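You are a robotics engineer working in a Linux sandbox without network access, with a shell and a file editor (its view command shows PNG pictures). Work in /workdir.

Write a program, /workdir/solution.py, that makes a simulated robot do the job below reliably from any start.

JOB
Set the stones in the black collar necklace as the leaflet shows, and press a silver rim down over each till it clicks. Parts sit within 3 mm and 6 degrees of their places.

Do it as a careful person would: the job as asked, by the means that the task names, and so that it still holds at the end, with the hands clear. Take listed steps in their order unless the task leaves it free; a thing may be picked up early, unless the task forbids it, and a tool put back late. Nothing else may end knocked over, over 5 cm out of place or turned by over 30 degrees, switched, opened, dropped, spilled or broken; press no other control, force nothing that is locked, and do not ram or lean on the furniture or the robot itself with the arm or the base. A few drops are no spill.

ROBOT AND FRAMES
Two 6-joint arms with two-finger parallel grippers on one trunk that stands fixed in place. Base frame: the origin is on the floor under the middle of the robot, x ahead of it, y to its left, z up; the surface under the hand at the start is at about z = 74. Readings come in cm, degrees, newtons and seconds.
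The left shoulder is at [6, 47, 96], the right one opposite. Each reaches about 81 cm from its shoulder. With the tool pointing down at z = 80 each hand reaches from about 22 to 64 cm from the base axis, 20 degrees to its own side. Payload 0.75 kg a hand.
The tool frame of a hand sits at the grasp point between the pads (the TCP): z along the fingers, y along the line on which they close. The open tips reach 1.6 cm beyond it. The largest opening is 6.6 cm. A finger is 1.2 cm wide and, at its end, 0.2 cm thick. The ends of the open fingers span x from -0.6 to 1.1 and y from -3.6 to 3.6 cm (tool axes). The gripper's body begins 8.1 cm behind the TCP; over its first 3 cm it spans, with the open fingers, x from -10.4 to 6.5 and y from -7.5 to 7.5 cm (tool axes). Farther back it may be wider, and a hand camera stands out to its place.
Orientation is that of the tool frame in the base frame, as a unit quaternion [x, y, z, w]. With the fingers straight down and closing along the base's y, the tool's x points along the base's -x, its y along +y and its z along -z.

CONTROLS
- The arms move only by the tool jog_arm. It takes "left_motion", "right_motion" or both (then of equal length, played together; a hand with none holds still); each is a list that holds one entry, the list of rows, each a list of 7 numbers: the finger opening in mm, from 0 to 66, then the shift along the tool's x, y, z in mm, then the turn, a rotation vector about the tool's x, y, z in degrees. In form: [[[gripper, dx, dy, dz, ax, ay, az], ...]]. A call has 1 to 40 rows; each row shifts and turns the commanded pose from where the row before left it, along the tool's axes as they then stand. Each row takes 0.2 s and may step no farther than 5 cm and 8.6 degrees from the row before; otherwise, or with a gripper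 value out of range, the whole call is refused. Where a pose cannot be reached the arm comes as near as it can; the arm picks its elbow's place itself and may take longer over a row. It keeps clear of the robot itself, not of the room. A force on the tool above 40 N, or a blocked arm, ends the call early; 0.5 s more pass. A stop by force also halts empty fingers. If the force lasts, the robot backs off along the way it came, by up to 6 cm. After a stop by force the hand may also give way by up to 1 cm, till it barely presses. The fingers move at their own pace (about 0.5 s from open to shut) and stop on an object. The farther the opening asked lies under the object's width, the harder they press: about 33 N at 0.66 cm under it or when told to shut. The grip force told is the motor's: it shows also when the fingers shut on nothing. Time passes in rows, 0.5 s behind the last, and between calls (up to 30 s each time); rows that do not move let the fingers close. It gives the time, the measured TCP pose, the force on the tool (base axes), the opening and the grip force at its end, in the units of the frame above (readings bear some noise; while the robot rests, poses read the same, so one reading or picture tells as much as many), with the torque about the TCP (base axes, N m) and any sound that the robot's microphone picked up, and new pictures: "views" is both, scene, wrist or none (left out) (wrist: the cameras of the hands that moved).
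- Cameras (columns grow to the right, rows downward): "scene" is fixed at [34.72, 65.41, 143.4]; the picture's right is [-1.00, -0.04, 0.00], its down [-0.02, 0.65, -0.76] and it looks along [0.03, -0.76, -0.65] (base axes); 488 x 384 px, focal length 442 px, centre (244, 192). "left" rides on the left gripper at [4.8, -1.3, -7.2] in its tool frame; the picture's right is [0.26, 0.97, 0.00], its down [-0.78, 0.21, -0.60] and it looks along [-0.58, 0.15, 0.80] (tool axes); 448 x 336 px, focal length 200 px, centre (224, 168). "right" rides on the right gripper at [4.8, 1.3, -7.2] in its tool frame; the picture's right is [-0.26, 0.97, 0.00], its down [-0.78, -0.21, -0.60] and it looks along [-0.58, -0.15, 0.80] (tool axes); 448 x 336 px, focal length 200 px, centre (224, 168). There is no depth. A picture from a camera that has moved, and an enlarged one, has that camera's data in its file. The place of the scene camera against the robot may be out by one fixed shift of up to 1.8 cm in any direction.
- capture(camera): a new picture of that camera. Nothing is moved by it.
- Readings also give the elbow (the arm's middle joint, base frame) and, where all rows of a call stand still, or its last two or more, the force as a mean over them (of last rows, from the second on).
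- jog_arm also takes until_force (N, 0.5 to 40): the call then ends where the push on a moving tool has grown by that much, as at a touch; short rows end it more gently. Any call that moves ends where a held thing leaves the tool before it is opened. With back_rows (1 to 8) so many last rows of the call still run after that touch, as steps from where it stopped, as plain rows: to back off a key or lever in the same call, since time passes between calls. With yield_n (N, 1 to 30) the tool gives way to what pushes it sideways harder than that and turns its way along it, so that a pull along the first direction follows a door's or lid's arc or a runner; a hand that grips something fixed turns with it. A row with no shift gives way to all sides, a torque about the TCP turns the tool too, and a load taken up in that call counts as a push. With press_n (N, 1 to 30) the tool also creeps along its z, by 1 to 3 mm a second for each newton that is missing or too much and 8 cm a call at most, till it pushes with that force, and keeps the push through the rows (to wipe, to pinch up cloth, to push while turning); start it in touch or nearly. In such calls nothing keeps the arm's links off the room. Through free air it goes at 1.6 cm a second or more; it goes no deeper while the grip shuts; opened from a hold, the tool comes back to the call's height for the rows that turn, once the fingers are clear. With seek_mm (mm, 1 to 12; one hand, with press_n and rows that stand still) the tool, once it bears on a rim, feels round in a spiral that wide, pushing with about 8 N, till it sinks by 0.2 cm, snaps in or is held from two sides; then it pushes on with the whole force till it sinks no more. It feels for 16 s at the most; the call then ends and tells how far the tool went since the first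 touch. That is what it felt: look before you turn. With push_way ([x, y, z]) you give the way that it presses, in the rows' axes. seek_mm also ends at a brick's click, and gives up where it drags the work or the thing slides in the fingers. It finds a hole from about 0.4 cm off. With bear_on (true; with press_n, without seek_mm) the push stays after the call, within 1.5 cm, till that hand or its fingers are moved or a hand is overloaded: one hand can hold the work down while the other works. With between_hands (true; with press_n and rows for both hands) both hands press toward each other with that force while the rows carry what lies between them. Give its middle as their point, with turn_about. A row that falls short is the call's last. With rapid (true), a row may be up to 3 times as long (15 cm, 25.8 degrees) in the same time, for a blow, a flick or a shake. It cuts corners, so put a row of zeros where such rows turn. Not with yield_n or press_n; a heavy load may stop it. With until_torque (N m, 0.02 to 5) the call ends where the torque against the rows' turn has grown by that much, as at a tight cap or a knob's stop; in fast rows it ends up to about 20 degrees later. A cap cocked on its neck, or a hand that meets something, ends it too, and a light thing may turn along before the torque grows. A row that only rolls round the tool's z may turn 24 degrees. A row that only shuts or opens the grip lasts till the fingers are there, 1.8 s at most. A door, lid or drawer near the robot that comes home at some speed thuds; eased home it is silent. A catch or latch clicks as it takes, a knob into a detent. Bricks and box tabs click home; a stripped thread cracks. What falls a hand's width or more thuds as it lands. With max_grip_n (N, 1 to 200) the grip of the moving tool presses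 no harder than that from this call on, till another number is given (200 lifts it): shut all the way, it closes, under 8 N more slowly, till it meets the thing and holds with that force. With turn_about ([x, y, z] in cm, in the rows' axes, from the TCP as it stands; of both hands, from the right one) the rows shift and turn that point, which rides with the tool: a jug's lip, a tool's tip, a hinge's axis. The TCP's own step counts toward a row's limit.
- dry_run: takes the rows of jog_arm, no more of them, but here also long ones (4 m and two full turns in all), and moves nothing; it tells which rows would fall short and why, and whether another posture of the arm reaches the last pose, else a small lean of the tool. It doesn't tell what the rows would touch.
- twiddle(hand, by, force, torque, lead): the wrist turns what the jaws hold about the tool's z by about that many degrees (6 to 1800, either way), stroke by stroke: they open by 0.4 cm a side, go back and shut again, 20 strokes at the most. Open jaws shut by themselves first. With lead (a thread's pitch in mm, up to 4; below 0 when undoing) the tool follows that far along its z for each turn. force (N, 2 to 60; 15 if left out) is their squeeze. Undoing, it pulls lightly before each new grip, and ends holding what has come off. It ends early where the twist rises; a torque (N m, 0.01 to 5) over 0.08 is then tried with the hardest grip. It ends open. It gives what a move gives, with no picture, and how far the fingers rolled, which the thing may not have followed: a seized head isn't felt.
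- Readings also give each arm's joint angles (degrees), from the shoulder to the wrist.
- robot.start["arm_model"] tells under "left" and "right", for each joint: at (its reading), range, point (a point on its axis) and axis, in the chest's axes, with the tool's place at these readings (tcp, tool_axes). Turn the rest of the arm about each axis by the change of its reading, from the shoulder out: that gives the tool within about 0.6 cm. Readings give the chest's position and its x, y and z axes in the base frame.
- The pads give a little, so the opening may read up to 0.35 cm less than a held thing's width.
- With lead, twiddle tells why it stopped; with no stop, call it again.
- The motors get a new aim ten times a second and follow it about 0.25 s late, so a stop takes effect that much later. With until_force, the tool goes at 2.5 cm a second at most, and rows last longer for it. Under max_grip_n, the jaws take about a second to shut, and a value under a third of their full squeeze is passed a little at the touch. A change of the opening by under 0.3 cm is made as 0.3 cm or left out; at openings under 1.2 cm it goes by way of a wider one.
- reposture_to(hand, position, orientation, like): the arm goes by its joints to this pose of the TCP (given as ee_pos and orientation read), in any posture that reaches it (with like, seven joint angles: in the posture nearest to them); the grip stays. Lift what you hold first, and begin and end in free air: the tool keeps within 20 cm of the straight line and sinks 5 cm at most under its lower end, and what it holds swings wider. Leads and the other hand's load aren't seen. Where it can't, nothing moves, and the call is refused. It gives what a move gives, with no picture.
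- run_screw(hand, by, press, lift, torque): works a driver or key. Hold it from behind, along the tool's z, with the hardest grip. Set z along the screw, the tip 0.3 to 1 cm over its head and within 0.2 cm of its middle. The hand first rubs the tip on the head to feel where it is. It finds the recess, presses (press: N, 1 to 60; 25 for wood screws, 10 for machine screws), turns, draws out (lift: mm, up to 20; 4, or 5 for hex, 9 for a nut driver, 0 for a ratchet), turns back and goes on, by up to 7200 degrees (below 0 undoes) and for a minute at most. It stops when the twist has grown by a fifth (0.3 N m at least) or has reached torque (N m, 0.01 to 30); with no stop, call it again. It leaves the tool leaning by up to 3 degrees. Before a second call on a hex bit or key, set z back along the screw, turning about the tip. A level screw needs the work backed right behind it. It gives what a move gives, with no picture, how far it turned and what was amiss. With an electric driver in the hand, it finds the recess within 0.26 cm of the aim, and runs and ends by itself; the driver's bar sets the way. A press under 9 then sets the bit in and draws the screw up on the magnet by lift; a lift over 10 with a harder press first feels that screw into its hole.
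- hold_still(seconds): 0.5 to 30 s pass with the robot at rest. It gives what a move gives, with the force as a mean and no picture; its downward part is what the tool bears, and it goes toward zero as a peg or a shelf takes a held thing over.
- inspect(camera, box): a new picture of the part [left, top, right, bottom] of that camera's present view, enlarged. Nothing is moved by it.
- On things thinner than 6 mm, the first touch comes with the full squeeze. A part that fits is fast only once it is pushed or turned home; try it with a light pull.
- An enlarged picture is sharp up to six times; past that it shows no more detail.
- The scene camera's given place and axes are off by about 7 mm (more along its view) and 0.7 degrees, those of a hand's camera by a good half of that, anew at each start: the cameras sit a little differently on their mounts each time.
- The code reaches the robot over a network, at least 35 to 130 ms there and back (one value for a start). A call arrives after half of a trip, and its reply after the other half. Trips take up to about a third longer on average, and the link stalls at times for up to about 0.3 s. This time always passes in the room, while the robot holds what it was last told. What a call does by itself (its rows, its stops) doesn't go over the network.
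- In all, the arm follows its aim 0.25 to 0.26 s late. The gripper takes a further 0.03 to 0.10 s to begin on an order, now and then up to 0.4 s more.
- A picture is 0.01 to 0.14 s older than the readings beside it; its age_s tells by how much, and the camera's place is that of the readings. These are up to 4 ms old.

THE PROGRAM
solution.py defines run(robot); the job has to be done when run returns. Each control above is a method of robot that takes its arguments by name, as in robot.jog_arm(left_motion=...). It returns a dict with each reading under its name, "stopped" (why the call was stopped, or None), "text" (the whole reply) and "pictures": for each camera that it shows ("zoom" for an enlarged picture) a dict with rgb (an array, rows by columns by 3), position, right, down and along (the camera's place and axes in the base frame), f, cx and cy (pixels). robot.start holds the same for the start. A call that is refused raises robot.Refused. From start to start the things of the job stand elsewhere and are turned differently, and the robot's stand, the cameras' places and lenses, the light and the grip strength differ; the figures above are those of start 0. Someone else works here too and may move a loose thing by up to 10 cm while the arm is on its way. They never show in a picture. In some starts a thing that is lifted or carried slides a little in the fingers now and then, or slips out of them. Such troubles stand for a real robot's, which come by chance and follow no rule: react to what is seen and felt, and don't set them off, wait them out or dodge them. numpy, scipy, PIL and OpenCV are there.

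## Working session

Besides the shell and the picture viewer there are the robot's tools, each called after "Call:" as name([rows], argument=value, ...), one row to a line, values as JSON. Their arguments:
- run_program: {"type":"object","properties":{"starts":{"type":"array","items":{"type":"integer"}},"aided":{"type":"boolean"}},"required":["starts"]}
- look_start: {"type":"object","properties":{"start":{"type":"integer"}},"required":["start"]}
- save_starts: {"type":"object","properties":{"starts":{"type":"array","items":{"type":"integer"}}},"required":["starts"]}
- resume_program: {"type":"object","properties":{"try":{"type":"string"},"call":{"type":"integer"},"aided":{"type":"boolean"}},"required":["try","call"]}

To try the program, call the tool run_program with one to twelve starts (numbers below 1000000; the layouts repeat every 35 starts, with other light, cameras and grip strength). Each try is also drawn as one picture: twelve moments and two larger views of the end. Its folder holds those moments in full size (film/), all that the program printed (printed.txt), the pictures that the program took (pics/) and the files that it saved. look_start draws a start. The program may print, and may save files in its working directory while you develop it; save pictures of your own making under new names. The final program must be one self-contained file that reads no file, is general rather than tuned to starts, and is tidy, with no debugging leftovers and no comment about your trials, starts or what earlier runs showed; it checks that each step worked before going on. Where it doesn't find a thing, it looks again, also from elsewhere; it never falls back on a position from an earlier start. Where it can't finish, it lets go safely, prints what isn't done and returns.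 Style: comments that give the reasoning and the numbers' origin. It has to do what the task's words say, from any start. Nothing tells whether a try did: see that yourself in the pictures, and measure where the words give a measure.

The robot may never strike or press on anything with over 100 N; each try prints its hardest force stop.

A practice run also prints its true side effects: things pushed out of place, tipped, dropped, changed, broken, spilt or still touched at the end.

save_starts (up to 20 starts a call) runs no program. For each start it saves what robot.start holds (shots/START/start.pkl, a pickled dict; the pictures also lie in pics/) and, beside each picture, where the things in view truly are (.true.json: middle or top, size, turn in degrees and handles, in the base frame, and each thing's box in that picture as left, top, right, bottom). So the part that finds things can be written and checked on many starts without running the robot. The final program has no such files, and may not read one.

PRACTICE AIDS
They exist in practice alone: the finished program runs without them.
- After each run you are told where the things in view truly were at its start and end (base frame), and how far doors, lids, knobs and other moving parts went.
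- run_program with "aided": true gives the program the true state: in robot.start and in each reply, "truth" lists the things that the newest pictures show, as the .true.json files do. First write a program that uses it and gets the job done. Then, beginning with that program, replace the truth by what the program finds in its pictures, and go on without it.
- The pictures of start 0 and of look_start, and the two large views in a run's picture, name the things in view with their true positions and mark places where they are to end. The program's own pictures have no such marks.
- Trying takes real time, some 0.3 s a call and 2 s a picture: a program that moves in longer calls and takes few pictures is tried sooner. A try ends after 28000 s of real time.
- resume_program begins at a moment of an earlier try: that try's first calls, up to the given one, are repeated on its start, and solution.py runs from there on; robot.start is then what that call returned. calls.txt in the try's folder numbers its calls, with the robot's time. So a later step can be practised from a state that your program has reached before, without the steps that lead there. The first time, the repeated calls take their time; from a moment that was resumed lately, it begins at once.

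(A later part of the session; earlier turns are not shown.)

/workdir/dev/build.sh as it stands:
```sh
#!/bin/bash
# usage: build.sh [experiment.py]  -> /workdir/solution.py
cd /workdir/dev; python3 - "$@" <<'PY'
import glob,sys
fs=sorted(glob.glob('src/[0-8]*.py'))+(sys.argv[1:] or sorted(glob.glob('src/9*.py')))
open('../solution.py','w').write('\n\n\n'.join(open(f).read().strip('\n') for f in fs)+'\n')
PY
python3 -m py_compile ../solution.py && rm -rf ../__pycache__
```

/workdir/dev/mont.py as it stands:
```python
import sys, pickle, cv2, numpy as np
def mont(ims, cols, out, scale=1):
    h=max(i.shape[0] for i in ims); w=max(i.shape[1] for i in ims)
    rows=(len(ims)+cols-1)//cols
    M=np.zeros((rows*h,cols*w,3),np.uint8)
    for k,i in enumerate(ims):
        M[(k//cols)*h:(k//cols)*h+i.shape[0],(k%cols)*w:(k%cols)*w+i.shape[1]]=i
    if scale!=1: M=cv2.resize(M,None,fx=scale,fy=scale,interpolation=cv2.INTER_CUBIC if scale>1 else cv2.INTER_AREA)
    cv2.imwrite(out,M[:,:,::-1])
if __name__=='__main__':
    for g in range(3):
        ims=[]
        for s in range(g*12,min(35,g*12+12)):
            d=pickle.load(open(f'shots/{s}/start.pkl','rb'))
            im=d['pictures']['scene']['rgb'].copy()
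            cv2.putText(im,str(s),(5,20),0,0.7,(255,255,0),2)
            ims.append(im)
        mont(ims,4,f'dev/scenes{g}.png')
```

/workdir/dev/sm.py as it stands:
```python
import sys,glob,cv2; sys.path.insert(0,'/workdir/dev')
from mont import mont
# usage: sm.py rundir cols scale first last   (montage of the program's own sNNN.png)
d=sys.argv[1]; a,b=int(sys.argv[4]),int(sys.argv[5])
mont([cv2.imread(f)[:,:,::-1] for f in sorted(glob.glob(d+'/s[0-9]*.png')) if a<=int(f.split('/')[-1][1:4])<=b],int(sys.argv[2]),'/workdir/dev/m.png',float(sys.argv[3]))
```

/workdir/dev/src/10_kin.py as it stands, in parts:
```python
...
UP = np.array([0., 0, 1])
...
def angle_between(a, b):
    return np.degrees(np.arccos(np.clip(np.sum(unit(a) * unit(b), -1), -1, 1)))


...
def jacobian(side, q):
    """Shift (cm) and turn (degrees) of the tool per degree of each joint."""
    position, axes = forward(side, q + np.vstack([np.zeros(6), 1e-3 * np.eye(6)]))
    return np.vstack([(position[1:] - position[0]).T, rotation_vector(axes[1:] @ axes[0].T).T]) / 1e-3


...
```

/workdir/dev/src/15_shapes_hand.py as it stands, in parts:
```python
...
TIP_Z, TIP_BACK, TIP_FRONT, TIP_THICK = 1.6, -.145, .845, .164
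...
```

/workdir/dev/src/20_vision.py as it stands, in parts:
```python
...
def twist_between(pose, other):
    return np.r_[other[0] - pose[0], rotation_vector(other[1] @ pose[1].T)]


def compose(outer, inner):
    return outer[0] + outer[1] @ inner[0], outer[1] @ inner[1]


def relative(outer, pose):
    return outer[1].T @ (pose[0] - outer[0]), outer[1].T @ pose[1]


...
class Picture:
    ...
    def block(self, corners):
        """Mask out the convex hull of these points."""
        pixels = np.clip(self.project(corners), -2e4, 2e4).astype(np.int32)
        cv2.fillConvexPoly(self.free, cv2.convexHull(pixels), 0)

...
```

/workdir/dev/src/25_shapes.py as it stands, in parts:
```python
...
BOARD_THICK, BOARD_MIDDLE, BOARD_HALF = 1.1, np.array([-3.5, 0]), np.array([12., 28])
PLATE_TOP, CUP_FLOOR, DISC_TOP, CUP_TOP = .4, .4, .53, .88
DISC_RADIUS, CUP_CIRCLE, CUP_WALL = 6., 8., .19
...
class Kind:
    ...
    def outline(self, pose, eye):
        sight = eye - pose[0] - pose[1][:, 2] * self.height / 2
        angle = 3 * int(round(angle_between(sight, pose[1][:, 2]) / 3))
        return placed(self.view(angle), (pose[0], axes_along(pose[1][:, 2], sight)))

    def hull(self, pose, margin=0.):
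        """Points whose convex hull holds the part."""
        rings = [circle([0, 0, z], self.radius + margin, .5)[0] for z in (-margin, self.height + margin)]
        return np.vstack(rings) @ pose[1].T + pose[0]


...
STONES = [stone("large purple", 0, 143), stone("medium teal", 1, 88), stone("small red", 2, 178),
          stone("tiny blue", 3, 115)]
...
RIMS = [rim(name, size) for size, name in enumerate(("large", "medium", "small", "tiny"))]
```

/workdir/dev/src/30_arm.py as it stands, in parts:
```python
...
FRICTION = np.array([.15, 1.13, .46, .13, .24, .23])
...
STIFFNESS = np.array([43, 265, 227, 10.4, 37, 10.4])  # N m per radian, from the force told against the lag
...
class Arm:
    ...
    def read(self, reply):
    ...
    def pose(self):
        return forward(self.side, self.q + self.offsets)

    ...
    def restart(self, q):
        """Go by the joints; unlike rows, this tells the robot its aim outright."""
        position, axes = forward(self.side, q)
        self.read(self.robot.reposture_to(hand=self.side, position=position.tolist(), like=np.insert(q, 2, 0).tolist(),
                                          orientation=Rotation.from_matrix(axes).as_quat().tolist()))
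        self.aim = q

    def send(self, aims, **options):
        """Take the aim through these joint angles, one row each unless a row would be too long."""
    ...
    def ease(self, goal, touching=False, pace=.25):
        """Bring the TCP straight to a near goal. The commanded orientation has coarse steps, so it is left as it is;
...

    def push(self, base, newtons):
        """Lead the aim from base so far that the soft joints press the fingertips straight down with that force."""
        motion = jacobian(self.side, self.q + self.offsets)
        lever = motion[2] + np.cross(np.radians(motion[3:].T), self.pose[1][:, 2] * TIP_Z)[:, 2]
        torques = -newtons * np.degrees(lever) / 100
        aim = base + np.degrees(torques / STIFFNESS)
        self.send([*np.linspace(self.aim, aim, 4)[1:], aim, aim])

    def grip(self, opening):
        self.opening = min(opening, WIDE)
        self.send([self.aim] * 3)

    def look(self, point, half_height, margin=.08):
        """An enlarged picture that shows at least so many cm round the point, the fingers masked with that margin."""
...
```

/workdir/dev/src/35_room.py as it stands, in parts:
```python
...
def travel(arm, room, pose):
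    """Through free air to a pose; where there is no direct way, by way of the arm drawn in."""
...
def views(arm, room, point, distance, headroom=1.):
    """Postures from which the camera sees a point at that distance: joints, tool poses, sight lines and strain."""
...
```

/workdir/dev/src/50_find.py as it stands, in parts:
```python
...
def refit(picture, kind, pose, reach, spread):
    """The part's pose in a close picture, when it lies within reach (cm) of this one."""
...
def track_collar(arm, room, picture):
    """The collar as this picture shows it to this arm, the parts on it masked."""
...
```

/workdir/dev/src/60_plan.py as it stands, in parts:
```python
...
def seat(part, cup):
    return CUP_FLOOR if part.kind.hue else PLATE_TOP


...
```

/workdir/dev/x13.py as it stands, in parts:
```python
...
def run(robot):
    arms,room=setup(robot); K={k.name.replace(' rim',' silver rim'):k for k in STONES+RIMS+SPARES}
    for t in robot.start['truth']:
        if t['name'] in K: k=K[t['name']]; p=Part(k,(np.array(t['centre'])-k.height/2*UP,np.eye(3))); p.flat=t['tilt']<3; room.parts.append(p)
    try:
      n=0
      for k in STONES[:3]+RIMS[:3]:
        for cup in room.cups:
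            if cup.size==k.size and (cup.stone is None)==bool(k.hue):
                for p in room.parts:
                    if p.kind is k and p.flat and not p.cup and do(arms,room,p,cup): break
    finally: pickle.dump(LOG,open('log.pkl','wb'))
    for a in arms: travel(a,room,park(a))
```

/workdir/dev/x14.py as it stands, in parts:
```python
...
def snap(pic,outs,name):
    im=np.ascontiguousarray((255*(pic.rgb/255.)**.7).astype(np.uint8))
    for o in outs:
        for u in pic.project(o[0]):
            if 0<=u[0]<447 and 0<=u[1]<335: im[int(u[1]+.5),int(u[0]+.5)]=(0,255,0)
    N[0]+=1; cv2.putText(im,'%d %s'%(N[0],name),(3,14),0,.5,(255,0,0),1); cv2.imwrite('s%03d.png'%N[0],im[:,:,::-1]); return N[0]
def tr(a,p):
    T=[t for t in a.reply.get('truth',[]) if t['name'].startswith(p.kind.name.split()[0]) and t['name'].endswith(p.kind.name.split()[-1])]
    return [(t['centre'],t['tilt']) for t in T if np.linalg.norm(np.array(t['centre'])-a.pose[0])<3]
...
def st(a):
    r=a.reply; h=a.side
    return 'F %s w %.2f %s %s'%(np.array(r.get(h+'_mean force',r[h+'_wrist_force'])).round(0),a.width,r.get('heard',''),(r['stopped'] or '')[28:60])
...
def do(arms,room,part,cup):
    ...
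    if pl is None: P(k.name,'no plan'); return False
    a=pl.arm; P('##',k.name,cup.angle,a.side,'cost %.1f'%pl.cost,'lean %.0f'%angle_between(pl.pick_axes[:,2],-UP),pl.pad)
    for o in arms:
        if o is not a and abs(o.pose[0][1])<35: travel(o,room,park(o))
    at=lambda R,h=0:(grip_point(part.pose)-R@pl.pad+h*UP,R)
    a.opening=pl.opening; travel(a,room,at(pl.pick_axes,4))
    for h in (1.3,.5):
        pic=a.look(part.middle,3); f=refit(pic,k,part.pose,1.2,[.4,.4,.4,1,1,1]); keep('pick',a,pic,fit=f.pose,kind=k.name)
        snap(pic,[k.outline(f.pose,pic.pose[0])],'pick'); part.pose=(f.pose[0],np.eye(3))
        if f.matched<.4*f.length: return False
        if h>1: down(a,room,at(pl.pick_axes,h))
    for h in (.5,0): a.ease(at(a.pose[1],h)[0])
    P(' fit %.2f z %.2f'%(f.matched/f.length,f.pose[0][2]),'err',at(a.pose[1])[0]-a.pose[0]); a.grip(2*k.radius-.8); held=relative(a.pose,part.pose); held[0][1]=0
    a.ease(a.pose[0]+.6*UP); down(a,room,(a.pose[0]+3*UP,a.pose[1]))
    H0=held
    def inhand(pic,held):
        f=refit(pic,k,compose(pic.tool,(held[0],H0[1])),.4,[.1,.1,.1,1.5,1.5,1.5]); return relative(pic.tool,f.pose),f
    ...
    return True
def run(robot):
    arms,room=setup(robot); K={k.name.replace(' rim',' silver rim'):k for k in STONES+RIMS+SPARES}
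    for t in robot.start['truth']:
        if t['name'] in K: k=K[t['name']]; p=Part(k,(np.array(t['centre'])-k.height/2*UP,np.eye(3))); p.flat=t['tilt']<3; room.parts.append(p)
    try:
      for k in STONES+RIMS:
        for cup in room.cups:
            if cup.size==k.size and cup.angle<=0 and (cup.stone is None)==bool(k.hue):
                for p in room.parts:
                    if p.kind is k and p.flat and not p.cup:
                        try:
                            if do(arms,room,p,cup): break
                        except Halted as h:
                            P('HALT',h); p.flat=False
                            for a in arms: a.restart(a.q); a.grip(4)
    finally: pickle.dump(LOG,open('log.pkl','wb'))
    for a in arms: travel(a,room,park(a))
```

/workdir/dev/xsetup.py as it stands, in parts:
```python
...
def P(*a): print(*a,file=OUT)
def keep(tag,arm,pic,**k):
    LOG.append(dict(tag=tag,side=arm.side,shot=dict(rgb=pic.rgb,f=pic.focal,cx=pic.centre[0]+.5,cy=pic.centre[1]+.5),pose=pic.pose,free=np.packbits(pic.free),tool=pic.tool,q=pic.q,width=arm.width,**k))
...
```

View /workdir/dev/m.png

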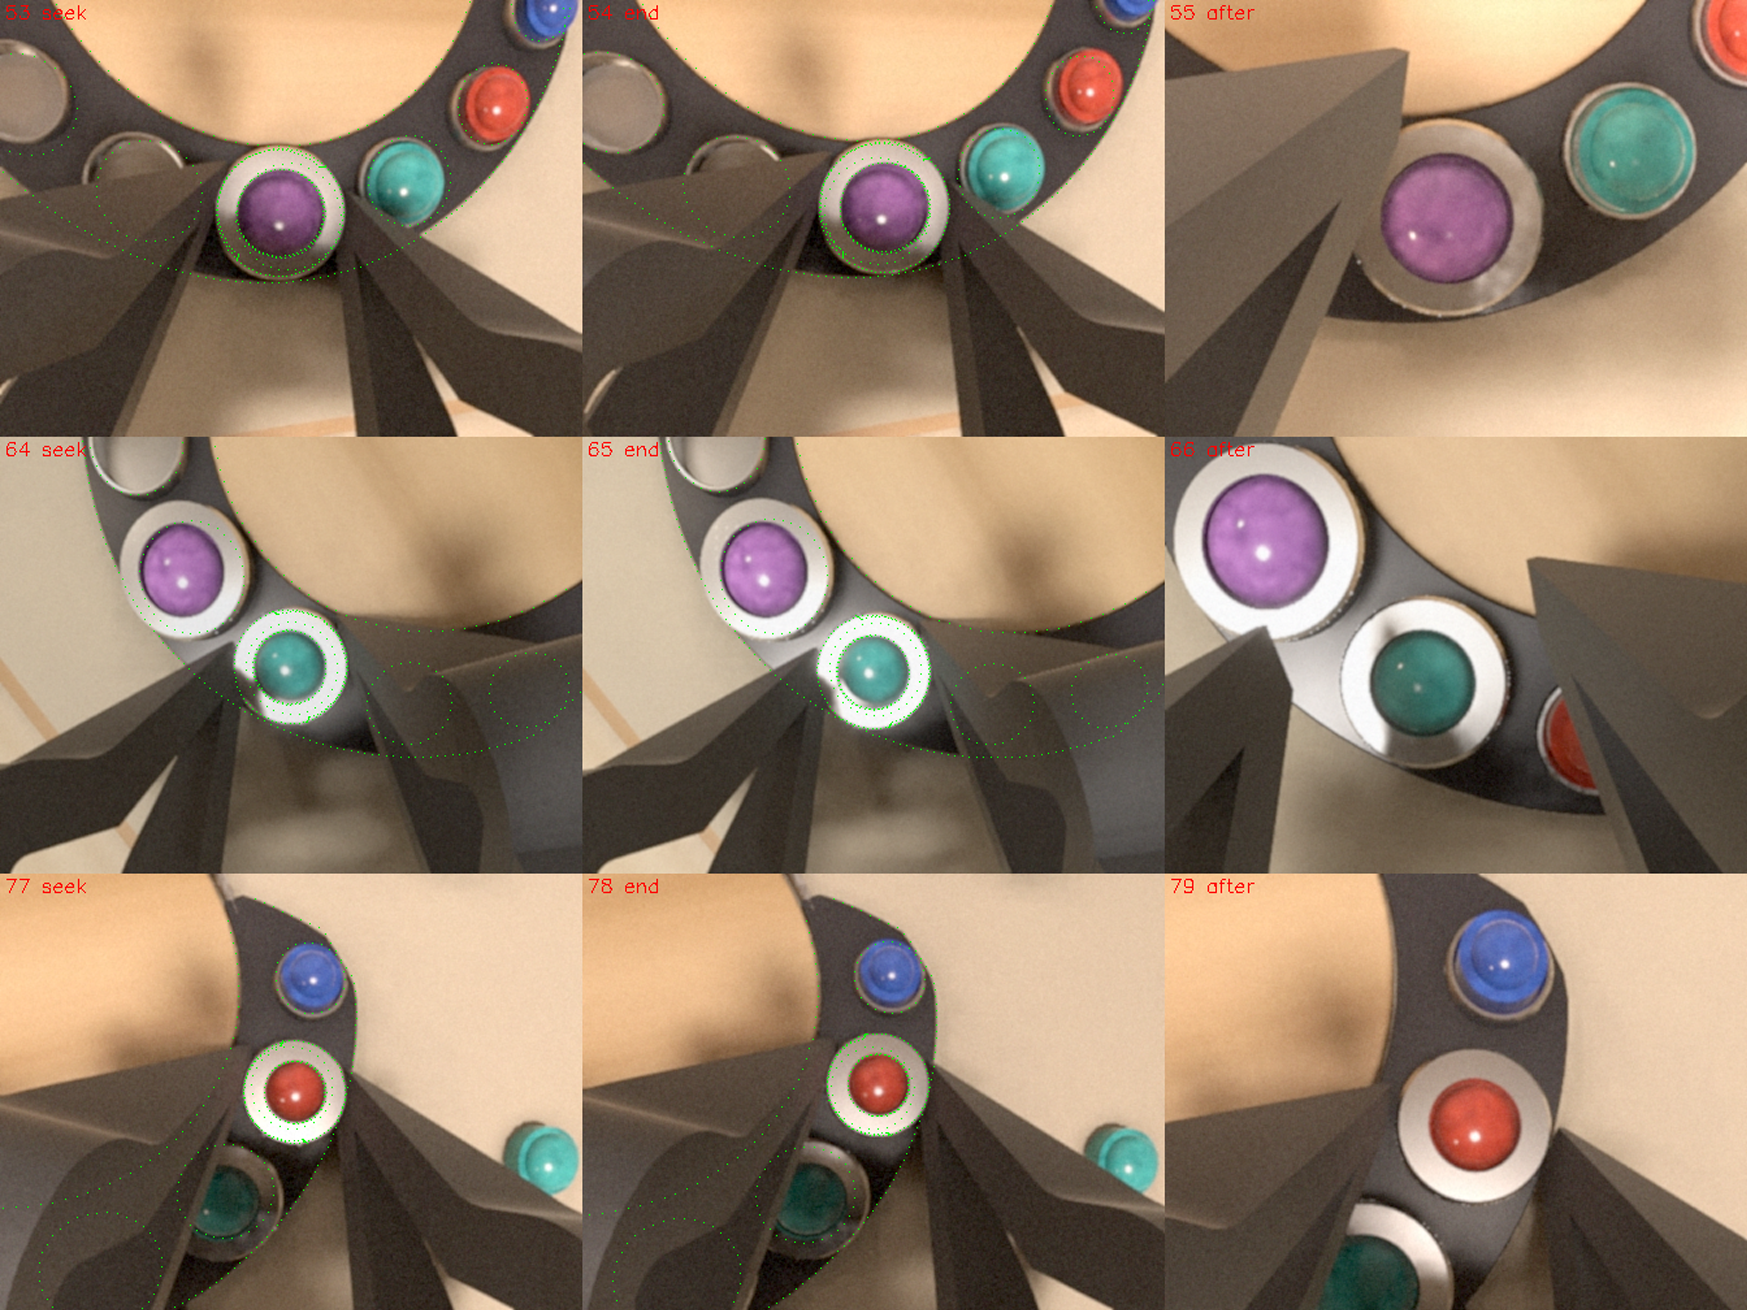

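```bash
cd /workdir/dev; python3 - <<'E'
s=open('src/30_arm.py').read()
a=s.index("    def push(self"); b=s.index("    def grip(self")
s=s[:a]+'''    def push(self, newtons):
        """Set each joint's pull such that the fingertips press straight down with that force, and not sideways."""
        motion = jacobian(self.side, self.q)
        motion = np.vstack([np.degrees(motion[:3]) / 100, motion[3:]])
        force = self.reply.get(self.side + "_mean force", self.reply[self.side + "_wrist_force"])
        pulls = -motion.T @ np.r_[force, self.reply[self.side + "_ft_torque"]]
        down = -newtons * UP
        wanted = motion.T @ np.r_[down, np.cross(self.pose[1][:, 2] * TIP_Z / 100, down)]
        # The shoulder has to slide for the force to build up, so it needs its friction on top.
        step = np.degrees((wanted - pulls) / STIFFNESS) + FRICTION * [0, newtons > 0, 0, 0, 0, 0]
        self.send([*self.aim + np.outer([.35, .7, 1, 1, 1, 1], step)])
        return step

'''+s[b:]
open('src/30_arm.py','w').write(s)

s=open('x14.py').read()
a=s.index("    H0=held"); b=s.index("def run(robot)")
s=s[:a]+'''    pic=a.look(compose(a.pose,held)[0],2.5); f=refit(pic,k,compose(pic.tool,held),.4,[.1,.1,.1,1.5,1.5,1.5]); h0=held; held=relative(pic.tool,f.pose); P(' held %.2f'%(f.matched/f.length),twist_between(h0,held)); keep('held',a,pic,fit=f.pose,kind=k.name)
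    S=dict(collar=room.collar); c=cup.pose(room.collar,1)[0]; o=arms[1-arms.index(a)]
    goal=lambda R,h:(cup.pose(S['collar'],.4+.3+h)[0]-R@held[0],R)
    best=None
    for dist in (26,30,34,40):
        q,poses,sight,cost=views(o,room,c,dist,1.5)
        if not len(q): continue
        body=goal(pl.place_axes,0)[0]-pl.place_axes[:,2]*14
        far=np.array([np.linalg.norm(p[0]-body) for p in poses])
        cost=.3*cost+((angle_between(sight,-UP)-78)/6)**2+(sight@pl.place_axes[:,1]/.5)**2+np.where(far<19,100,0)+dist/10
        if best is None or cost.min()<best[0]: best=cost.min(),poses[cost.argmin()]
    travel(o,room,best[1])
    def side(tag):
        o.read(a.reply); pic=o.look(c,2,0); return snap(pic,[],tag)
    def measure(tag):
        b=a.pose[0]-goal(a.pose[1],0)[0]; s=st(a); t=tr(a,part)
        pic=a.look(c,6); pose=compose(pic.tool,held); keep('place',a,pic,fit=pose,kind=k.name); pic.block(k.hull(pose,.05)); fc=track_collar(a,room,pic); S['collar']=fc.pose
        e=a.pose[0]-goal(a.pose[1],0)[0]
        if tag!='high': P(' %-5s'%tag,e,'d',(e-b).round(2),'%.1f'%(fc.matched/fc.length),s if tag not in('near','hover') else '',t[:1])
        return e
    travel(a,room,goal(pl.place_axes,3.5)); measure('high'); down(a,room,goal(pl.place_axes,1.4 if k.hue else 2.0)); measure('near')
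    for i in range(5):
        a.ease(goal(a.pose[1],.7)[0]); e=measure('hover')
        if np.hypot(*e[:2])<.08 and e[2]<.85: break
    P(' side',side('hover'))
    if not k.hue:
        a.ease(goal(a.pose[1],.15)[0],touching=True); e=measure('down'); side('down')
        for F in (3,6,9,12,15,18,21,24):
            try: step=a.push(F)
            except Halted as h: pass
            P('   push',F,step.round(1),a.pose[0]-goal(a.pose[1],0)[0],st(a),tr(a,part)[:1])
            if 'heard' in a.reply or a.reply['stopped']: break
        side('pushed'); e=measure('end')
        for i in range(2): step=a.push(0); P('   unload',step.round(1),a.pose[0]-goal(a.pose[1],0)[0],st(a))
    a.grip(2*k.radius+.4); side('open'); P(' open',a.pose[0]-goal(a.pose[1],0)[0],tr(a,part))
    a.ease(a.pose[0]+.9*UP,touching=True); P(' up',a.pose[0]-goal(a.pose[1],0)[0],tr(a,part)); down(a,room,(a.pose[0]+3*UP,a.pose[1]))
    part.cup=cup; part.pose=cup.pose(room.collar,seat(part,cup))
    if k.hue: cup.stone=part
    return True
'''+s[b:]
s=s.replace("snap(pic,[k.outline(f.pose,pic.pose[0])],'pick'); ","")
s=s.replace("for k in STONES+RIMS","for k in STONES[:3]+RIMS[:3]")
open('x16.py','w').write(s)
E
./build.sh xsetup.py x16.py
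```

```text
(no output)
```

Call:
run_program(starts=[13,32], aided=true)

```text
start 13: the program ran to its end; ended at 301 s after 192 calls; force stops 0; side effects: none; picture: runs/021_start13/film.png
truly, at the start (base frame, cm): large purple stone middle [52.4, 36.0, 74.7], turned 110.0 degrees; medium teal stone middle [26.0, 28.9, 74.6], turned 49.0 degrees; medium teal stone middle [47.7, -8.5, 75.7], turned -78.0 degrees; small red stone middle [63.5, 25.4, 75.7], turned -80.0 degrees; small red stone middle [48.7, 41.7, 74.6], turned -118.0 degrees; tiny blue stone middle [42.6, -13.1, 75.6], turned -53.0 degrees; tiny blue stone middle [36.3, 19.3, 74.5], turned 152.0 degrees; large silver rim middle [36.7, 0.2, 74.4], turned -18.0 degrees; medium silver rim middle [61.2, -22.9, 75.5], turned 118.0 degrees; medium silver rim middle [59.0, -8.5, 75.5], turned -90.0 degrees; small silver rim middle [35.5, -12.9, 74.4], turned -51.0 degrees; small silver rim middle [43.8, -19.0, 75.5], turned 26.0 degrees; tiny silver rim middle [55.8, -27.3, 74.4], turned -143.0 degrees; tiny silver rim middle [59.4, -13.9, 75.5], turned 77.0 degrees; medium yellow stone middle [46.0, 23.8, 75.7], turned -90.0 degrees; black collar necklace middle [55.2, 5.0, 75.5], turned -90.0 degrees
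truly, at the end (base frame, cm): large purple stone middle [45.2, 10.3, 76.2], turned -32.0 degrees; medium teal stone middle [42.7, 8.7, 75.9], turned -81.0 degrees; medium teal stone middle [43.2, -3.5, 75.7], turned -80.0 degrees; small red stone middle [47.6, 3.9, 76.1], turned -112.0 degrees; small red stone middle [48.7, 41.7, 74.6], turned -118.0 degrees; tiny blue stone middle [37.9, -7.9, 75.6], turned -55.0 degrees; tiny blue stone middle [36.3, 19.3, 74.5], turned 152.0 degrees; large silver rim middle [34.9, 0.5, 74.4], turned -6.0 degrees; medium silver rim middle [27.1, 18.9, 74.4], turned -96.0 degrees; medium silver rim middle [54.5, -3.9, 75.5], turned -92.0 degrees; small silver rim middle [35.3, -12.8, 74.4], turned -47.0 degrees; small silver rim middle [39.0, -13.9, 75.5], turned 24.0 degrees; tiny silver rim middle [55.8, -27.3, 74.4], turned -143.0 degrees; tiny silver rim middle [54.7, -9.3, 75.5], turned 75.0 degrees; medium yellow stone middle [42.6, 28.8, 75.7], turned -92.0 degrees; small green stone middle [55.7, 33.8, 75.7], turned -91.0 degrees

start 32: the program crashed; ended at 99 s after 46 calls; force stops 1, the hardest at 44 N; side effects: sc stone is still touched; picture: runs/021_start32/film.png
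truly, at the start (base frame, cm): large purple stone middle [38.7, 3.0, 75.8], turned 20.0 degrees; medium teal stone middle [29.2, -26.8, 74.6], turned 121.0 degrees; medium teal stone middle [58.6, 12.4, 75.7], turned 57.0 degrees; small red stone middle [47.4, 22.4, 74.6], turned -29.0 degrees; small red stone middle [34.9, 18.9, 74.6], turned -4.0 degrees; tiny blue stone middle [27.6, -19.6, 74.5], turned -140.0 degrees; tiny blue stone middle [40.3, 14.9, 75.6], turned 123.0 degrees; large silver rim middle [36.6, -32.6, 75.5], turned 177.0 degrees; medium silver rim middle [54.6, -29.9, 75.5], turned 141.0 degrees; medium silver rim middle [54.6, -34.9, 75.5], turned -179.0 degrees; small silver rim middle [43.4, -29.2, 75.5], turned 147.0 degrees; small silver rim middle [59.2, -22.3, 75.5], turned 137.0 degrees; tiny silver rim middle [48.7, -45.4, 74.4], turned -106.0 degrees; tiny silver rim middle [37.5, -15.3, 75.5], turned -71.0 degrees; medium yellow stone middle [41.0, 8.8, 75.7], turned -90.0 degrees; black collar necklace middle [50.2, -10.0, 75.5], turned -90.0 degrees
truly, at the end (base frame, cm): large purple stone middle [40.5, 0.7, 77.9], turned 21.0 degrees; medium teal stone middle [29.2, -26.8, 74.6], turned 121.0 degrees; medium teal stone middle [58.6, 12.4, 75.7], turned 57.0 degrees; small red stone middle [47.4, 22.4, 74.6], turned -29.0 degrees; small red stone middle [34.9, 18.9, 74.6], turned -4.0 degrees; tiny blue stone middle [27.6, -19.6, 74.5], turned -140.0 degrees; tiny blue stone middle [40.3, 14.9, 75.6], turned 123.0 degrees; large silver rim middle [36.6, -32.6, 75.5], turned 177.0 degrees; medium silver rim middle [54.6, -29.9, 75.5], turned 141.0 degrees; medium silver rim middle [54.6, -34.9, 75.5], turned -180.0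 degrees; small silver rim middle [59.2, -22.3, 75.5], turned 137.0 degrees; tiny silver rim middle [48.7, -45.4, 74.4], turned -106.0 degrees; tiny silver rim middle [37.5, -15.3, 75.5], turned -71.0 degrees; medium yellow stone middle [41.0, 8.8, 75.7], turned -90.0 degrees; black collar necklace middle [50.2, -10.0, 75.5], turned -90.0 degrees; collar stone board middle [48.5, -10.0, 74.8], turned -90.0 degrees
Traceback (most recent call last):
  File "solution.py", line 1073, in run
    if do(arms,room,p,cup): break
       ~~^^^^^^^^^^^^^^^^^
  File "solution.py", line 1034, in do
    travel(o,room,best[1])
    ~~~~~~^^^^^^^^^^^^^^^^
  File "solution.py", line 748, in travel
    arm.follow(path)
    ~~~~~~~~~~^^^^^^
  File "solution.py", line 518, in follow
    self.send([*aims, aims[-1], aims[-1], rest])
    ~~~~~~~~~^^^^^^^^^^^^^^^^^^^^^^^^^^^^^^^^^^^
  File "solution.py", line 505, in send
    raise Halted(why)
<run_path>.Halted: stopped in row 13 (left hand): the force on the tool passed its limit at 44 N (the readings are from after the stop) (hand on the other arm); the commanded pose is now the measured one

During handling of the above exception, another exception occurred:

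Traceback (most recent call last):
  File "solution.py", line 1076, in run
    for a in arms: a.restart(a.q); a.grip(4)
                   ~~~~~~~~~^^^^^
  File "solution.py", line 484, in restart
    self.read(self.robot.reposture_to(hand=self.side, position=position.tolist(), like=np.insert(q, 2, 0).tolist(),
              ~~~~~~~~~~~~~~~~~~~~~~~^^^^^^^^^^^^^^^^^^^^^^^^^^^^^^^^^^^^^^^^^^^^^^^^^^^^^^^^^^^^^^^^^^^^^^^^^^^^^^
Refused: it found no way there; nothing moved
```

```bash
cd /workdir; for s in 13 32; do sed -n '/^##/,$p' runs/021_start$s/out.txt | grep -v held | cut -c1-170; done
```

```text
## large purple stone 0 left cost 2.9 lean 27 [-0.   0.   1.4]
 fit 0.70 z 73.79 err [-0.   -0.01  0.12]
 near  [-0.13  0.2   1.38] d [ 0.02 -0.03 -0.  ] 0.8  [([49.0, 5.2, 77.7], 1)]
 hover [ 0.08 -0.06  0.62] d [ 0.04  0.03 -0.03] 0.8  [([49.2, 4.9, 77.0], 1)]
 hover [ 0.04 -0.13  0.75] d [-0.04 -0.01 -0.  ] 0.8  [([49.2, 4.9, 77.1], 1)]
 hover [-0.03 -0.12  0.77] d [ 0.03 -0.02  0.03] 0.8  [([49.1, 4.9, 77.1], 2)]
 hover [-0.02 -0.05  0.73] d [-0.01  0.03 -0.03] 0.8  [([49.1, 4.9, 77.1], 2)]
 side 1
 open [-0.05  0.13  0.57] [([49.1, 5.0, 76.2], 0)]
 up [-0.03  0.23  1.32] [([49.1, 5.0, 76.2], 0)]
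## medium teal stone -27 left cost 3.0 lean 27 [-0.   0.   1.4]
 fit 0.77 z 73.80 err [-0.05 -0.01 -0.02]
 near  [-0.32  0.39  0.81] d [-0.   -0.01 -0.  ] 0.9  [([49.6, 1.8, 77.1], 1)]
 hover [ 0.18 -0.18  0.87] d [ 0.   -0.01  0.02] 0.8  [([50.1, 1.2, 77.1], 1)]
 hover [-0.    0.03  0.75] d [-0.01 -0.   -0.04] 0.8  [([50.0, 1.4, 77.1], 1)]
 side 3
 open [0.01 0.03 0.77] [([50.0, 1.4, 76.1], 0)]
 up [ 0.21 -0.15  1.96] []
## small red stone -51.45 left cost 3.3 lean 33 [-0.   0.   1.4]
 fit 0.72 z 74.89 err [-0.09 -0.05  0.06]
 near  [-0.06 -0.04  1.25] d [ 0.04  0.01 -0.04] 0.9  [([52.1, -1.2, 77.5], 1)]
 hover [ 0.07 -0.    0.84] d [-0.03  0.   -0.01] 0.9  [([52.2, -1.2, 77.1], 0)]
 side 5
 open [ 0.16 -0.06  0.94] [([52.1, -1.2, 76.1], 0)]
 up [ 0.39 -0.31  2.46] []
## large rim 0 left cost 3.2 lean 27 [-0.   0.   1.4]
 fit 0.67 z 73.85 err [0.05 0.07 0.05]
HALT right hand out of reach, approached as far as the arm can
## medium rim -27 right cost 3.0 lean 27 [-0.   0.   1.4]
 fit 0.70 z 74.78 err [0.07 0.03 0.11]
 near  [-0.11 -0.04  2.1 ] d [-0.02  0.02 -0.04] 0.8  [([49.9, 1.4, 78.0], 1)]
 hover [0.14 0.04 0.8 ] d [ 0.05 -0.03 -0.04] 0.8  [([50.1, 1.5, 76.8], 1)]
 hover [-0.13 -0.01  0.61] d [-0.04  0.01 -0.  ] 0.8  [([49.9, 1.5, 76.6], 1)]
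 hover [ 0.16 -0.05  0.7 ] d [0.   0.03 0.  ] 0.8  [([50.1, 1.4, 76.7], 1)]
 hover [ 0.07 -0.1   0.79] d [ 0.   -0.01  0.02] 0.8  [([50.0, 1.4, 76.8], 1)]
 hover [0.05 0.07 0.81] d [-0.   -0.02 -0.02] 0.8  [([50.0, 1.5, 76.8], 1)]
 side 7
 down  [ 0.04 -0.03  0.13] d [ 0.05 -0.08 -0.02] 0.8 F [4. 4. 4.] w 2.92   [([50.0, 1.5, 76.1], 4)]
   push 3 [-0.1  0.7 -0.5  0.6 -1.4 -0.3] [0.18 0.15 0.01] F [-15. -14.   9.] w 2.88   [([50.0, 1.6, 76.1], 1)]
   push 6 [ 1.4  1.6  1.3 -1.1  5.8  0.3] [-0.62 -0.31 -0.08] F [13.  8. 14.] w 2.88   [([49.3, 1.2, 76.0], 0)]
   push 9 [-3.7 -0.3 -1.6 -0.3 -5.4 -0.3] [ 0.89 -0.37 -0.11] F [-21.  -8.  15.] w 2.88   [([50.7, 1.1, 76.1], 1)]
   push 12 [ 8.1  1.6  1.3  4.2  6.  -0. ] [-2.56  1.28 -0.03] F [ 15. -10.  24.] w 2.88   [([47.4, 2.7, 76.1], 3)]
   push 15 [ 8.1  1.6  1.3  4.2  6.  -0. ] [ 2.14 -1.8   0.08] F [-12.  27.  22.] w 2.88  ): the arm was blocked (hand on  [([52.0, -0.3, 76.2], 6)]
 end   [ 1.19 -1.23  0.09] d [-0.95  0.57  0.  ] 0.3 F [-12.  27.  22.] w 2.88  ): the arm was blocked (hand on  [([52.0, -0.3, 76.2], 6)]
   unload [23.8 -3.4 -2.7 24.8 -4.2  0.3] [-24.37  19.31   6.35] F [ 0. -0. -6.] w 2.88  
   unload [-0.3  0.8  0.5 -2.5  0.3 -0.1] [-23.85  18.61   5.57] F [ 7. 15. -3.] w 2.88  
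 open [-23.85  18.57   5.53] []
 up [-23.56  19.05   7.71] []
## small rim -51.45 left cost 3.2 lean 33 [-0.   0.   1.4]
 fit 0.81 z 73.95 err [-0.19  0.45 -0.96]
HALT right hand out of reach, approached as far as the arm can
## small rim -51.45 right cost 3.3 lean 33 [-0.   0.   1.4]
HALT left hand out of reach, approached as far as the arm can
## large purple stone 0 right cost 3.0 lean 27 [-0.   0.   1.4]
 fit 0.76 z 75.23 err [-0.1  -0.03 -0.09]
HALT stopped in row 13 (left hand): the force on the tool passed its limit at 44 N (the readings are from after the stop) (hand on the other arm); the commanded pose is n
```

```bash
cd /workdir/dev
python3 sm.py ../runs/021_start13 3 1.3 1 9
```

```text
(no output)
```

View /workdir/dev/m.png

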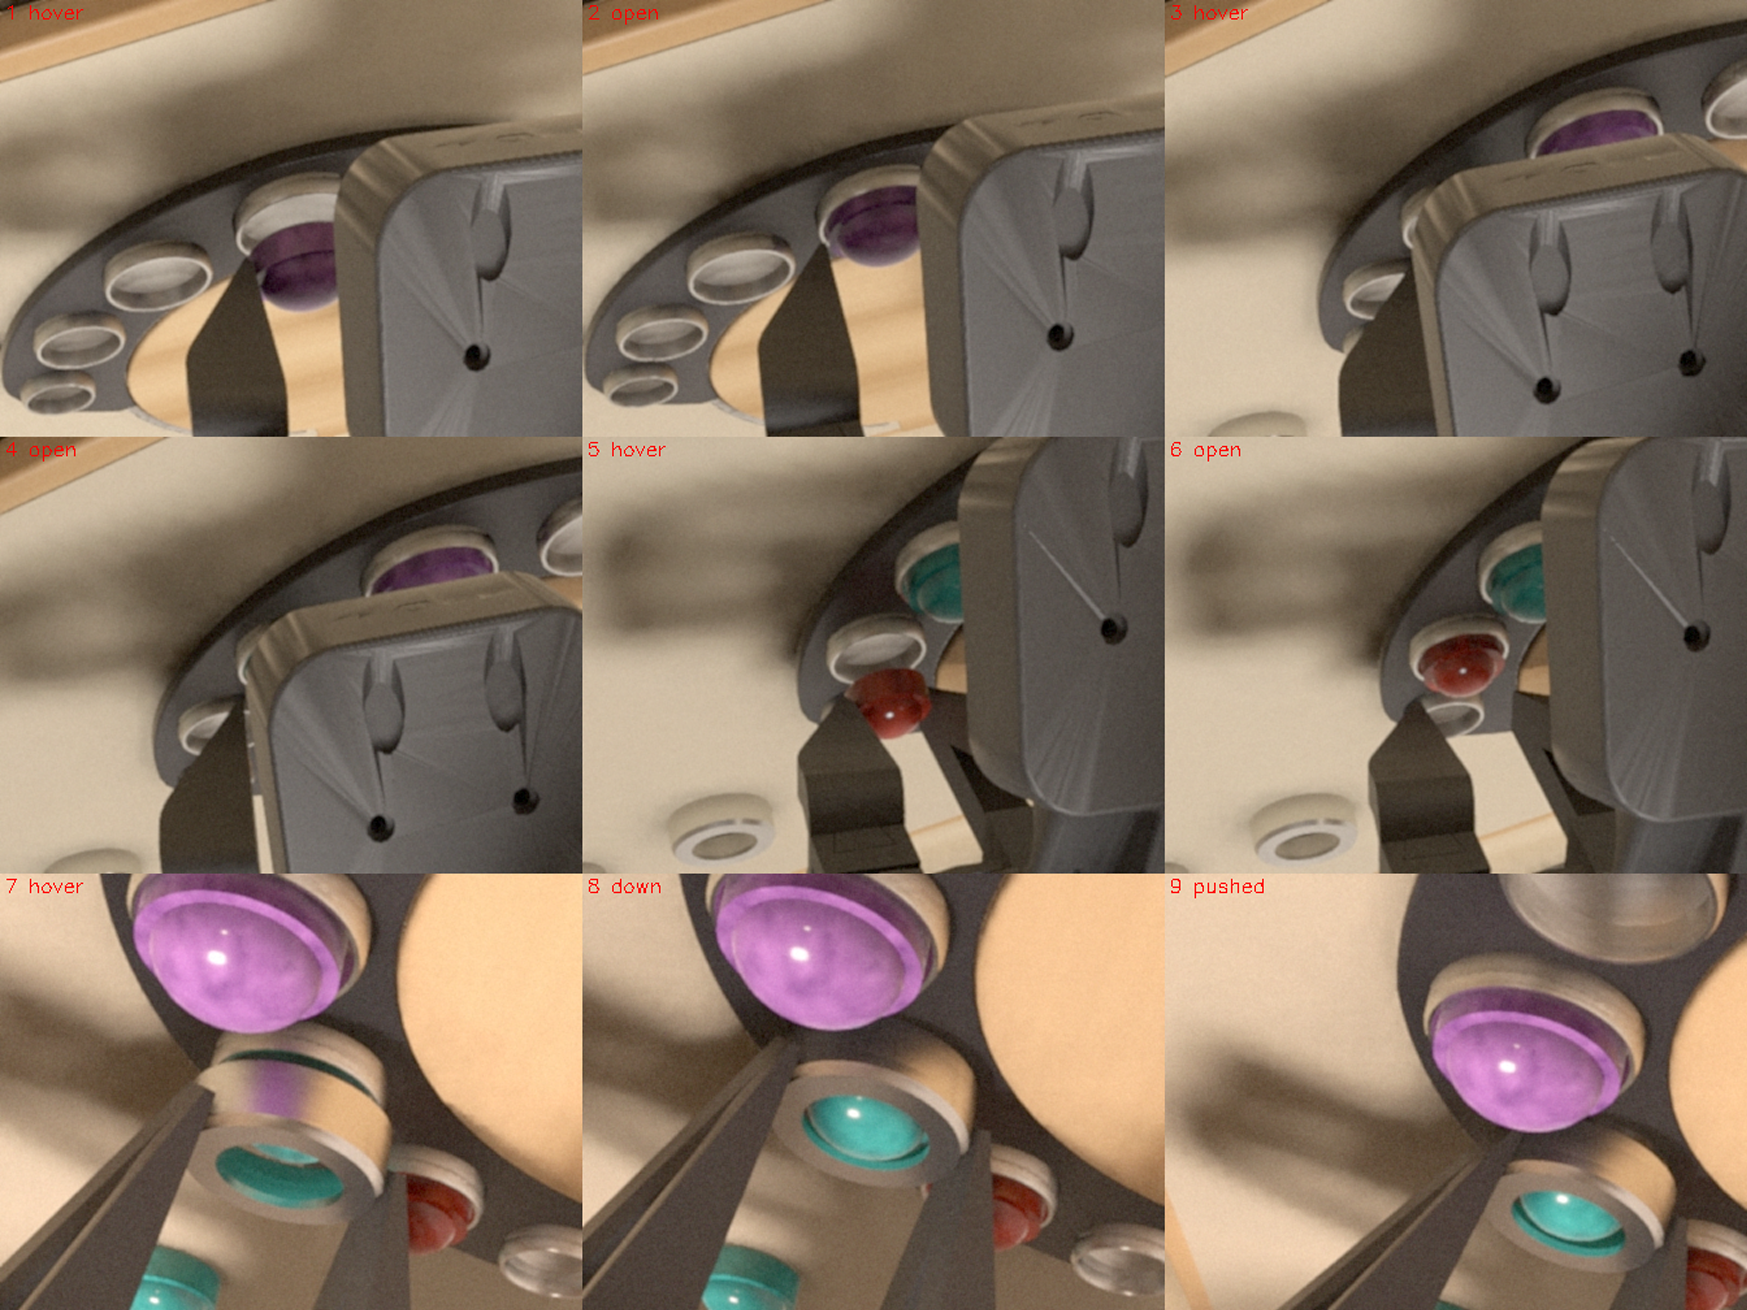

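```bash
cd /workdir/dev; python3 - <<'E'
s=open('src/30_arm.py').read()
a=s.index("    def push(self"); b=s.index("    def grip(self")
s=s[:a]+'''    def push(self, newtons):
        """Set each joint's pull such that the fingertips press straight down with that force, and not sideways."""
        motion = jacobian(self.side, self.q + self.offsets)
        lever = motion[2] + np.cross(np.radians(motion[3:].T), self.pose[1][:, 2] * TIP_Z)[:, 2]
        pulls = np.degrees(-newtons * np.degrees(lever) / 100 / STIFFNESS)
        # The shoulder has to slide for the force to rise or to go, so it needs its friction on top.
        pulls[1] += FRICTION[1] * (1 if newtons else -.7)
        self.send([*self.aim + np.outer([.35, .7, 1, 1, 1], pulls - self.lag)])

'''+s[b:]
open('src/30_arm.py','w').write(s)
s=open('src/25_shapes.py').read()
s=s.replace("= .4, .4, .53, .88","= .32, .4, .45, .8")
open('src/25_shapes.py','w').write(s)
s=open('x16.py').read()
a=s.index("    best=None"); b=s.index("    def measure(tag)")
s=s[:a]+s[b:]
s=s.replace(".4+.3+h",".4+h").replace("    P(' side',side('hover'))\n","").replace("; side('down')","").replace("side('pushed'); ","").replace("side('open'); ","")
s=s.replace("a.ease(goal(a.pose[1],.7)[0]); e=measure('hover')","a.ease(goal(a.pose[1],.75 if k.hue else .85)[0]); e=measure('hover')").replace("e[2]<.85","e[2]<1")
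s=s.replace("step=a.push(F)","a.push(F)").replace("step=a.push(0)","a.push(0)").replace("step.round(1),","")
s=s.replace("for F in (3,6,9,12,15,18,21,24)","for F in (3,6,9,12,15,18,21,24,27)").replace("a.ease(goal(a.pose[1],.15)[0]","a.ease(goal(a.pose[1],.25)[0]")
s=s.replace("if tag!='high': P","if tag not in('high','near'): P").replace("STONES[:3]+RIMS[:3]","STONES+RIMS")
s=s.replace("for a in arms: a.restart(a.q); a.grip(4)","for a in arms: a.grip(4)")
open('x16.py','w').write(s)
E
./build.sh xsetup.py x16.py
```

```text
(no output)
```

Call:
run_program(starts=[13,32,17], aided=true)

```text
start 13: the program ran to its end; ended at 405 s after 269 calls; force stops 1, the hardest at 40 N; side effects: none; picture: runs/022_start13/film.png
truly, at the start (base frame, cm): large purple stone middle [52.4, 36.0, 74.7], turned 110.0 degrees; medium teal stone middle [26.0, 28.9, 74.6], turned 49.0 degrees; medium teal stone middle [47.7, -8.5, 75.7], turned -78.0 degrees; small red stone middle [63.5, 25.4, 75.7], turned -80.0 degrees; small red stone middle [48.7, 41.7, 74.6], turned -118.0 degrees; tiny blue stone middle [42.6, -13.1, 75.6], turned -53.0 degrees; tiny blue stone middle [36.3, 19.3, 74.5], turned 152.0 degrees; large silver rim middle [36.7, 0.2, 74.4], turned -18.0 degrees; medium silver rim middle [61.2, -22.9, 75.5], turned 118.0 degrees; medium silver rim middle [59.0, -8.5, 75.5], turned -90.0 degrees; small silver rim middle [35.5, -12.9, 74.4], turned -51.0 degrees; small silver rim middle [43.8, -19.0, 75.5], turned 26.0 degrees; tiny silver rim middle [55.8, -27.3, 74.4], turned -143.0 degrees; tiny silver rim middle [59.4, -13.9, 75.5], turned 77.0 degrees; medium yellow stone middle [46.0, 23.8, 75.7], turned -90.0 degrees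; black collar necklace middle [55.2, 5.0, 75.5], turned -90.0 degrees
truly, at the end (base frame, cm): large purple stone middle [48.4, 5.4, 76.2], turned -26.0 degrees; medium teal stone middle [49.1, 1.8, 76.2], turned -172.0 degrees; medium teal stone middle [46.9, -8.6, 75.7], turned -79.0 degrees; small red stone middle [51.0, -1.0, 76.3], turned -120.0 degrees; small red stone middle [48.7, 41.7, 74.6], turned -118.0 degrees; tiny blue stone middle [53.7, -2.5, 76.4], turned 79.0 degrees; tiny blue stone middle [36.3, 19.3, 74.5], turned 152.0 degrees; large silver rim middle [48.4, 5.4, 76.1], turned -57.0 degrees; medium silver rim middle [49.1, 1.7, 76.1], turned -151.0 degrees; medium silver rim middle [58.3, -8.7, 75.5], turned -90.0 degrees; small silver rim middle [51.0, -1.0, 76.2], turned -42.0 degrees; small silver rim middle [42.9, -19.1, 75.5], turned 26.0 degrees; tiny silver rim middle [53.7, -2.5, 76.3], turned -63.0 degrees; tiny silver rim middle [58.6, -14.1, 75.5], turned 77.0 degrees; medium yellow stone middle [45.5, 23.7, 75.7], turned -91.0 degrees; small green stone middle [58.6, 28.9, 75.7], turned -90.0 degrees

start 32: the program ran to its end; ended at 225 s after 149 calls; force stops 0; side effects: none; picture: runs/022_start32/film.png
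truly, at the start (base frame, cm): large purple stone middle [38.7, 3.0, 75.8], turned 20.0 degrees; medium teal stone middle [29.2, -26.8, 74.6], turned 121.0 degrees; medium teal stone middle [58.6, 12.4, 75.7], turned 57.0 degrees; small red stone middle [47.4, 22.4, 74.6], turned -29.0 degrees; small red stone middle [34.9, 18.9, 74.6], turned -4.0 degrees; tiny blue stone middle [27.6, -19.6, 74.5], turned -140.0 degrees; tiny blue stone middle [40.3, 14.9, 75.6], turned 123.0 degrees; large silver rim middle [36.6, -32.6, 75.5], turned 177.0 degrees; medium silver rim middle [54.6, -29.9, 75.5], turned 141.0 degrees; medium silver rim middle [54.6, -34.9, 75.5], turned -179.0 degrees; small silver rim middle [43.4, -29.2, 75.5], turned 147.0 degrees; small silver rim middle [59.2, -22.3, 75.5], turned 137.0 degrees; tiny silver rim middle [48.7, -45.4, 74.4], turned -106.0 degrees; tiny silver rim middle [37.5, -15.3, 75.5], turned -71.0 degrees; medium yellow stone middle [41.0, 8.8, 75.7], turned -90.0 degrees; black collar necklace middle [50.2, -10.0, 75.5], turned -90.0 degrees
truly, at the end (base frame, cm): large purple stone middle [40.5, -3.9, 75.8], turned 21.0 degrees; medium teal stone middle [45.0, -13.5, 76.1], turned -6.0 degrees; medium teal stone middle [58.6, 12.4, 75.7], turned 57.0 degrees; small red stone middle [47.4, 22.4, 74.6], turned -29.0 degrees; small red stone middle [34.9, 18.9, 74.6], turned -4.0 degrees; tiny blue stone middle [49.9, -17.6, 76.0], turned -132.0 degrees; tiny blue stone middle [40.3, 14.9, 75.6], turned 123.0 degrees; large silver rim middle [36.6, -32.6, 75.5], turned 177.0 degrees; medium silver rim middle [45.0, -13.5, 75.9], turned 16.0 degrees; medium silver rim middle [54.6, -34.9, 75.5], turned -180.0 degrees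; small silver rim middle [43.4, -29.2, 75.5], turned 147.0 degrees; small silver rim middle [59.2, -22.3, 75.5], turned 137.0 degrees; tiny silver rim middle [49.8, -17.6, 75.9], turned 78.0 degrees; tiny silver rim middle [37.5, -15.3, 75.5], turned -71.0 degrees; medium yellow stone middle [41.0, 8.8, 75.7], turned -90.0 degrees; black collar necklace middle [50.2, -10.0, 75.5], turned -90.0 degrees

start 17: the program ran to its end; ended at 339 s after 206 calls; force stops 0; side effects: none; picture: runs/022_start17/film.png
truly, at the start (base frame, cm): large purple stone middle [42.2, -5.6, 75.8], turned 176.0 degrees; medium teal stone middle [45.4, 21.6, 75.7], turned 141.0 degrees; medium teal stone middle [41.6, 8.6, 75.7], turned 89.0 degrees; small red stone middle [32.1, 15.9, 74.6], turned 64.0 degrees; small red stone middle [63.4, 6.4, 75.7], turned 17.0 degrees; tiny blue stone middle [52.7, 22.9, 75.6], turned 38.0 degrees; tiny blue stone middle [59.9, 6.6, 75.6], turned -127.0 degrees; large silver rim middle [35.1, -10.6, 74.4], turned 77.0 degrees; medium silver rim middle [57.7, -28.8, 75.5], turned -47.0 degrees; medium silver rim middle [51.9, -40.4, 74.4], turned 27.0 degrees; small silver rim middle [63.6, -19.4, 75.5], turned -117.0 degrees; small silver rim middle [36.5, 7.8, 74.4], turned -164.0 degrees; tiny silver rim middle [33.7, -16.9, 74.4], turned -135.0 degrees; tiny silver rim middle [44.6, -32.5, 75.5], turned -24.0 degrees; medium yellow stone middle [46.0, 13.8, 75.7], turned -90.0 degrees; black collar necklace middle [55.2, -5.0, 75.5], turned -90.0 degrees
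truly, at the end (base frame, cm): large purple stone middle [48.3, -5.5, 76.2], turned -79.0 degrees; medium teal stone middle [44.7, 21.0, 75.7], turned 141.0 degrees; medium teal stone middle [49.0, -9.1, 76.1], turned 22.0 degrees; small red stone middle [51.1, -11.7, 76.1], turned 26.0 degrees; small red stone middle [62.6, 5.7, 75.7], turned 17.0 degrees; tiny blue stone middle [52.0, 22.2, 75.6], turned 38.0 degrees; tiny blue stone middle [59.2, 5.9, 75.6], turned -127.0 degrees; large silver rim middle [48.3, -5.4, 76.1], turned -147.0 degrees; medium silver rim middle [49.0, -9.1, 75.9], turned 90.0 degrees; medium silver rim middle [51.9, -40.4, 74.4], turned 27.0 degrees; small silver rim middle [51.0, -11.7, 75.9], turned 179.0 degrees; small silver rim middle [36.5, 7.8, 74.4], turned -164.0 degrees; tiny silver rim middle [33.7, -16.9, 74.4], turned -135.0 degrees; tiny silver rim middle [43.6, -33.1, 75.5], turned -25.0 degrees; medium yellow stone middle [45.3, 13.2, 75.7], turned -90.0 degrees; small green stone middle [58.3, 18.4, 75.7], turned -90.0 degrees
```

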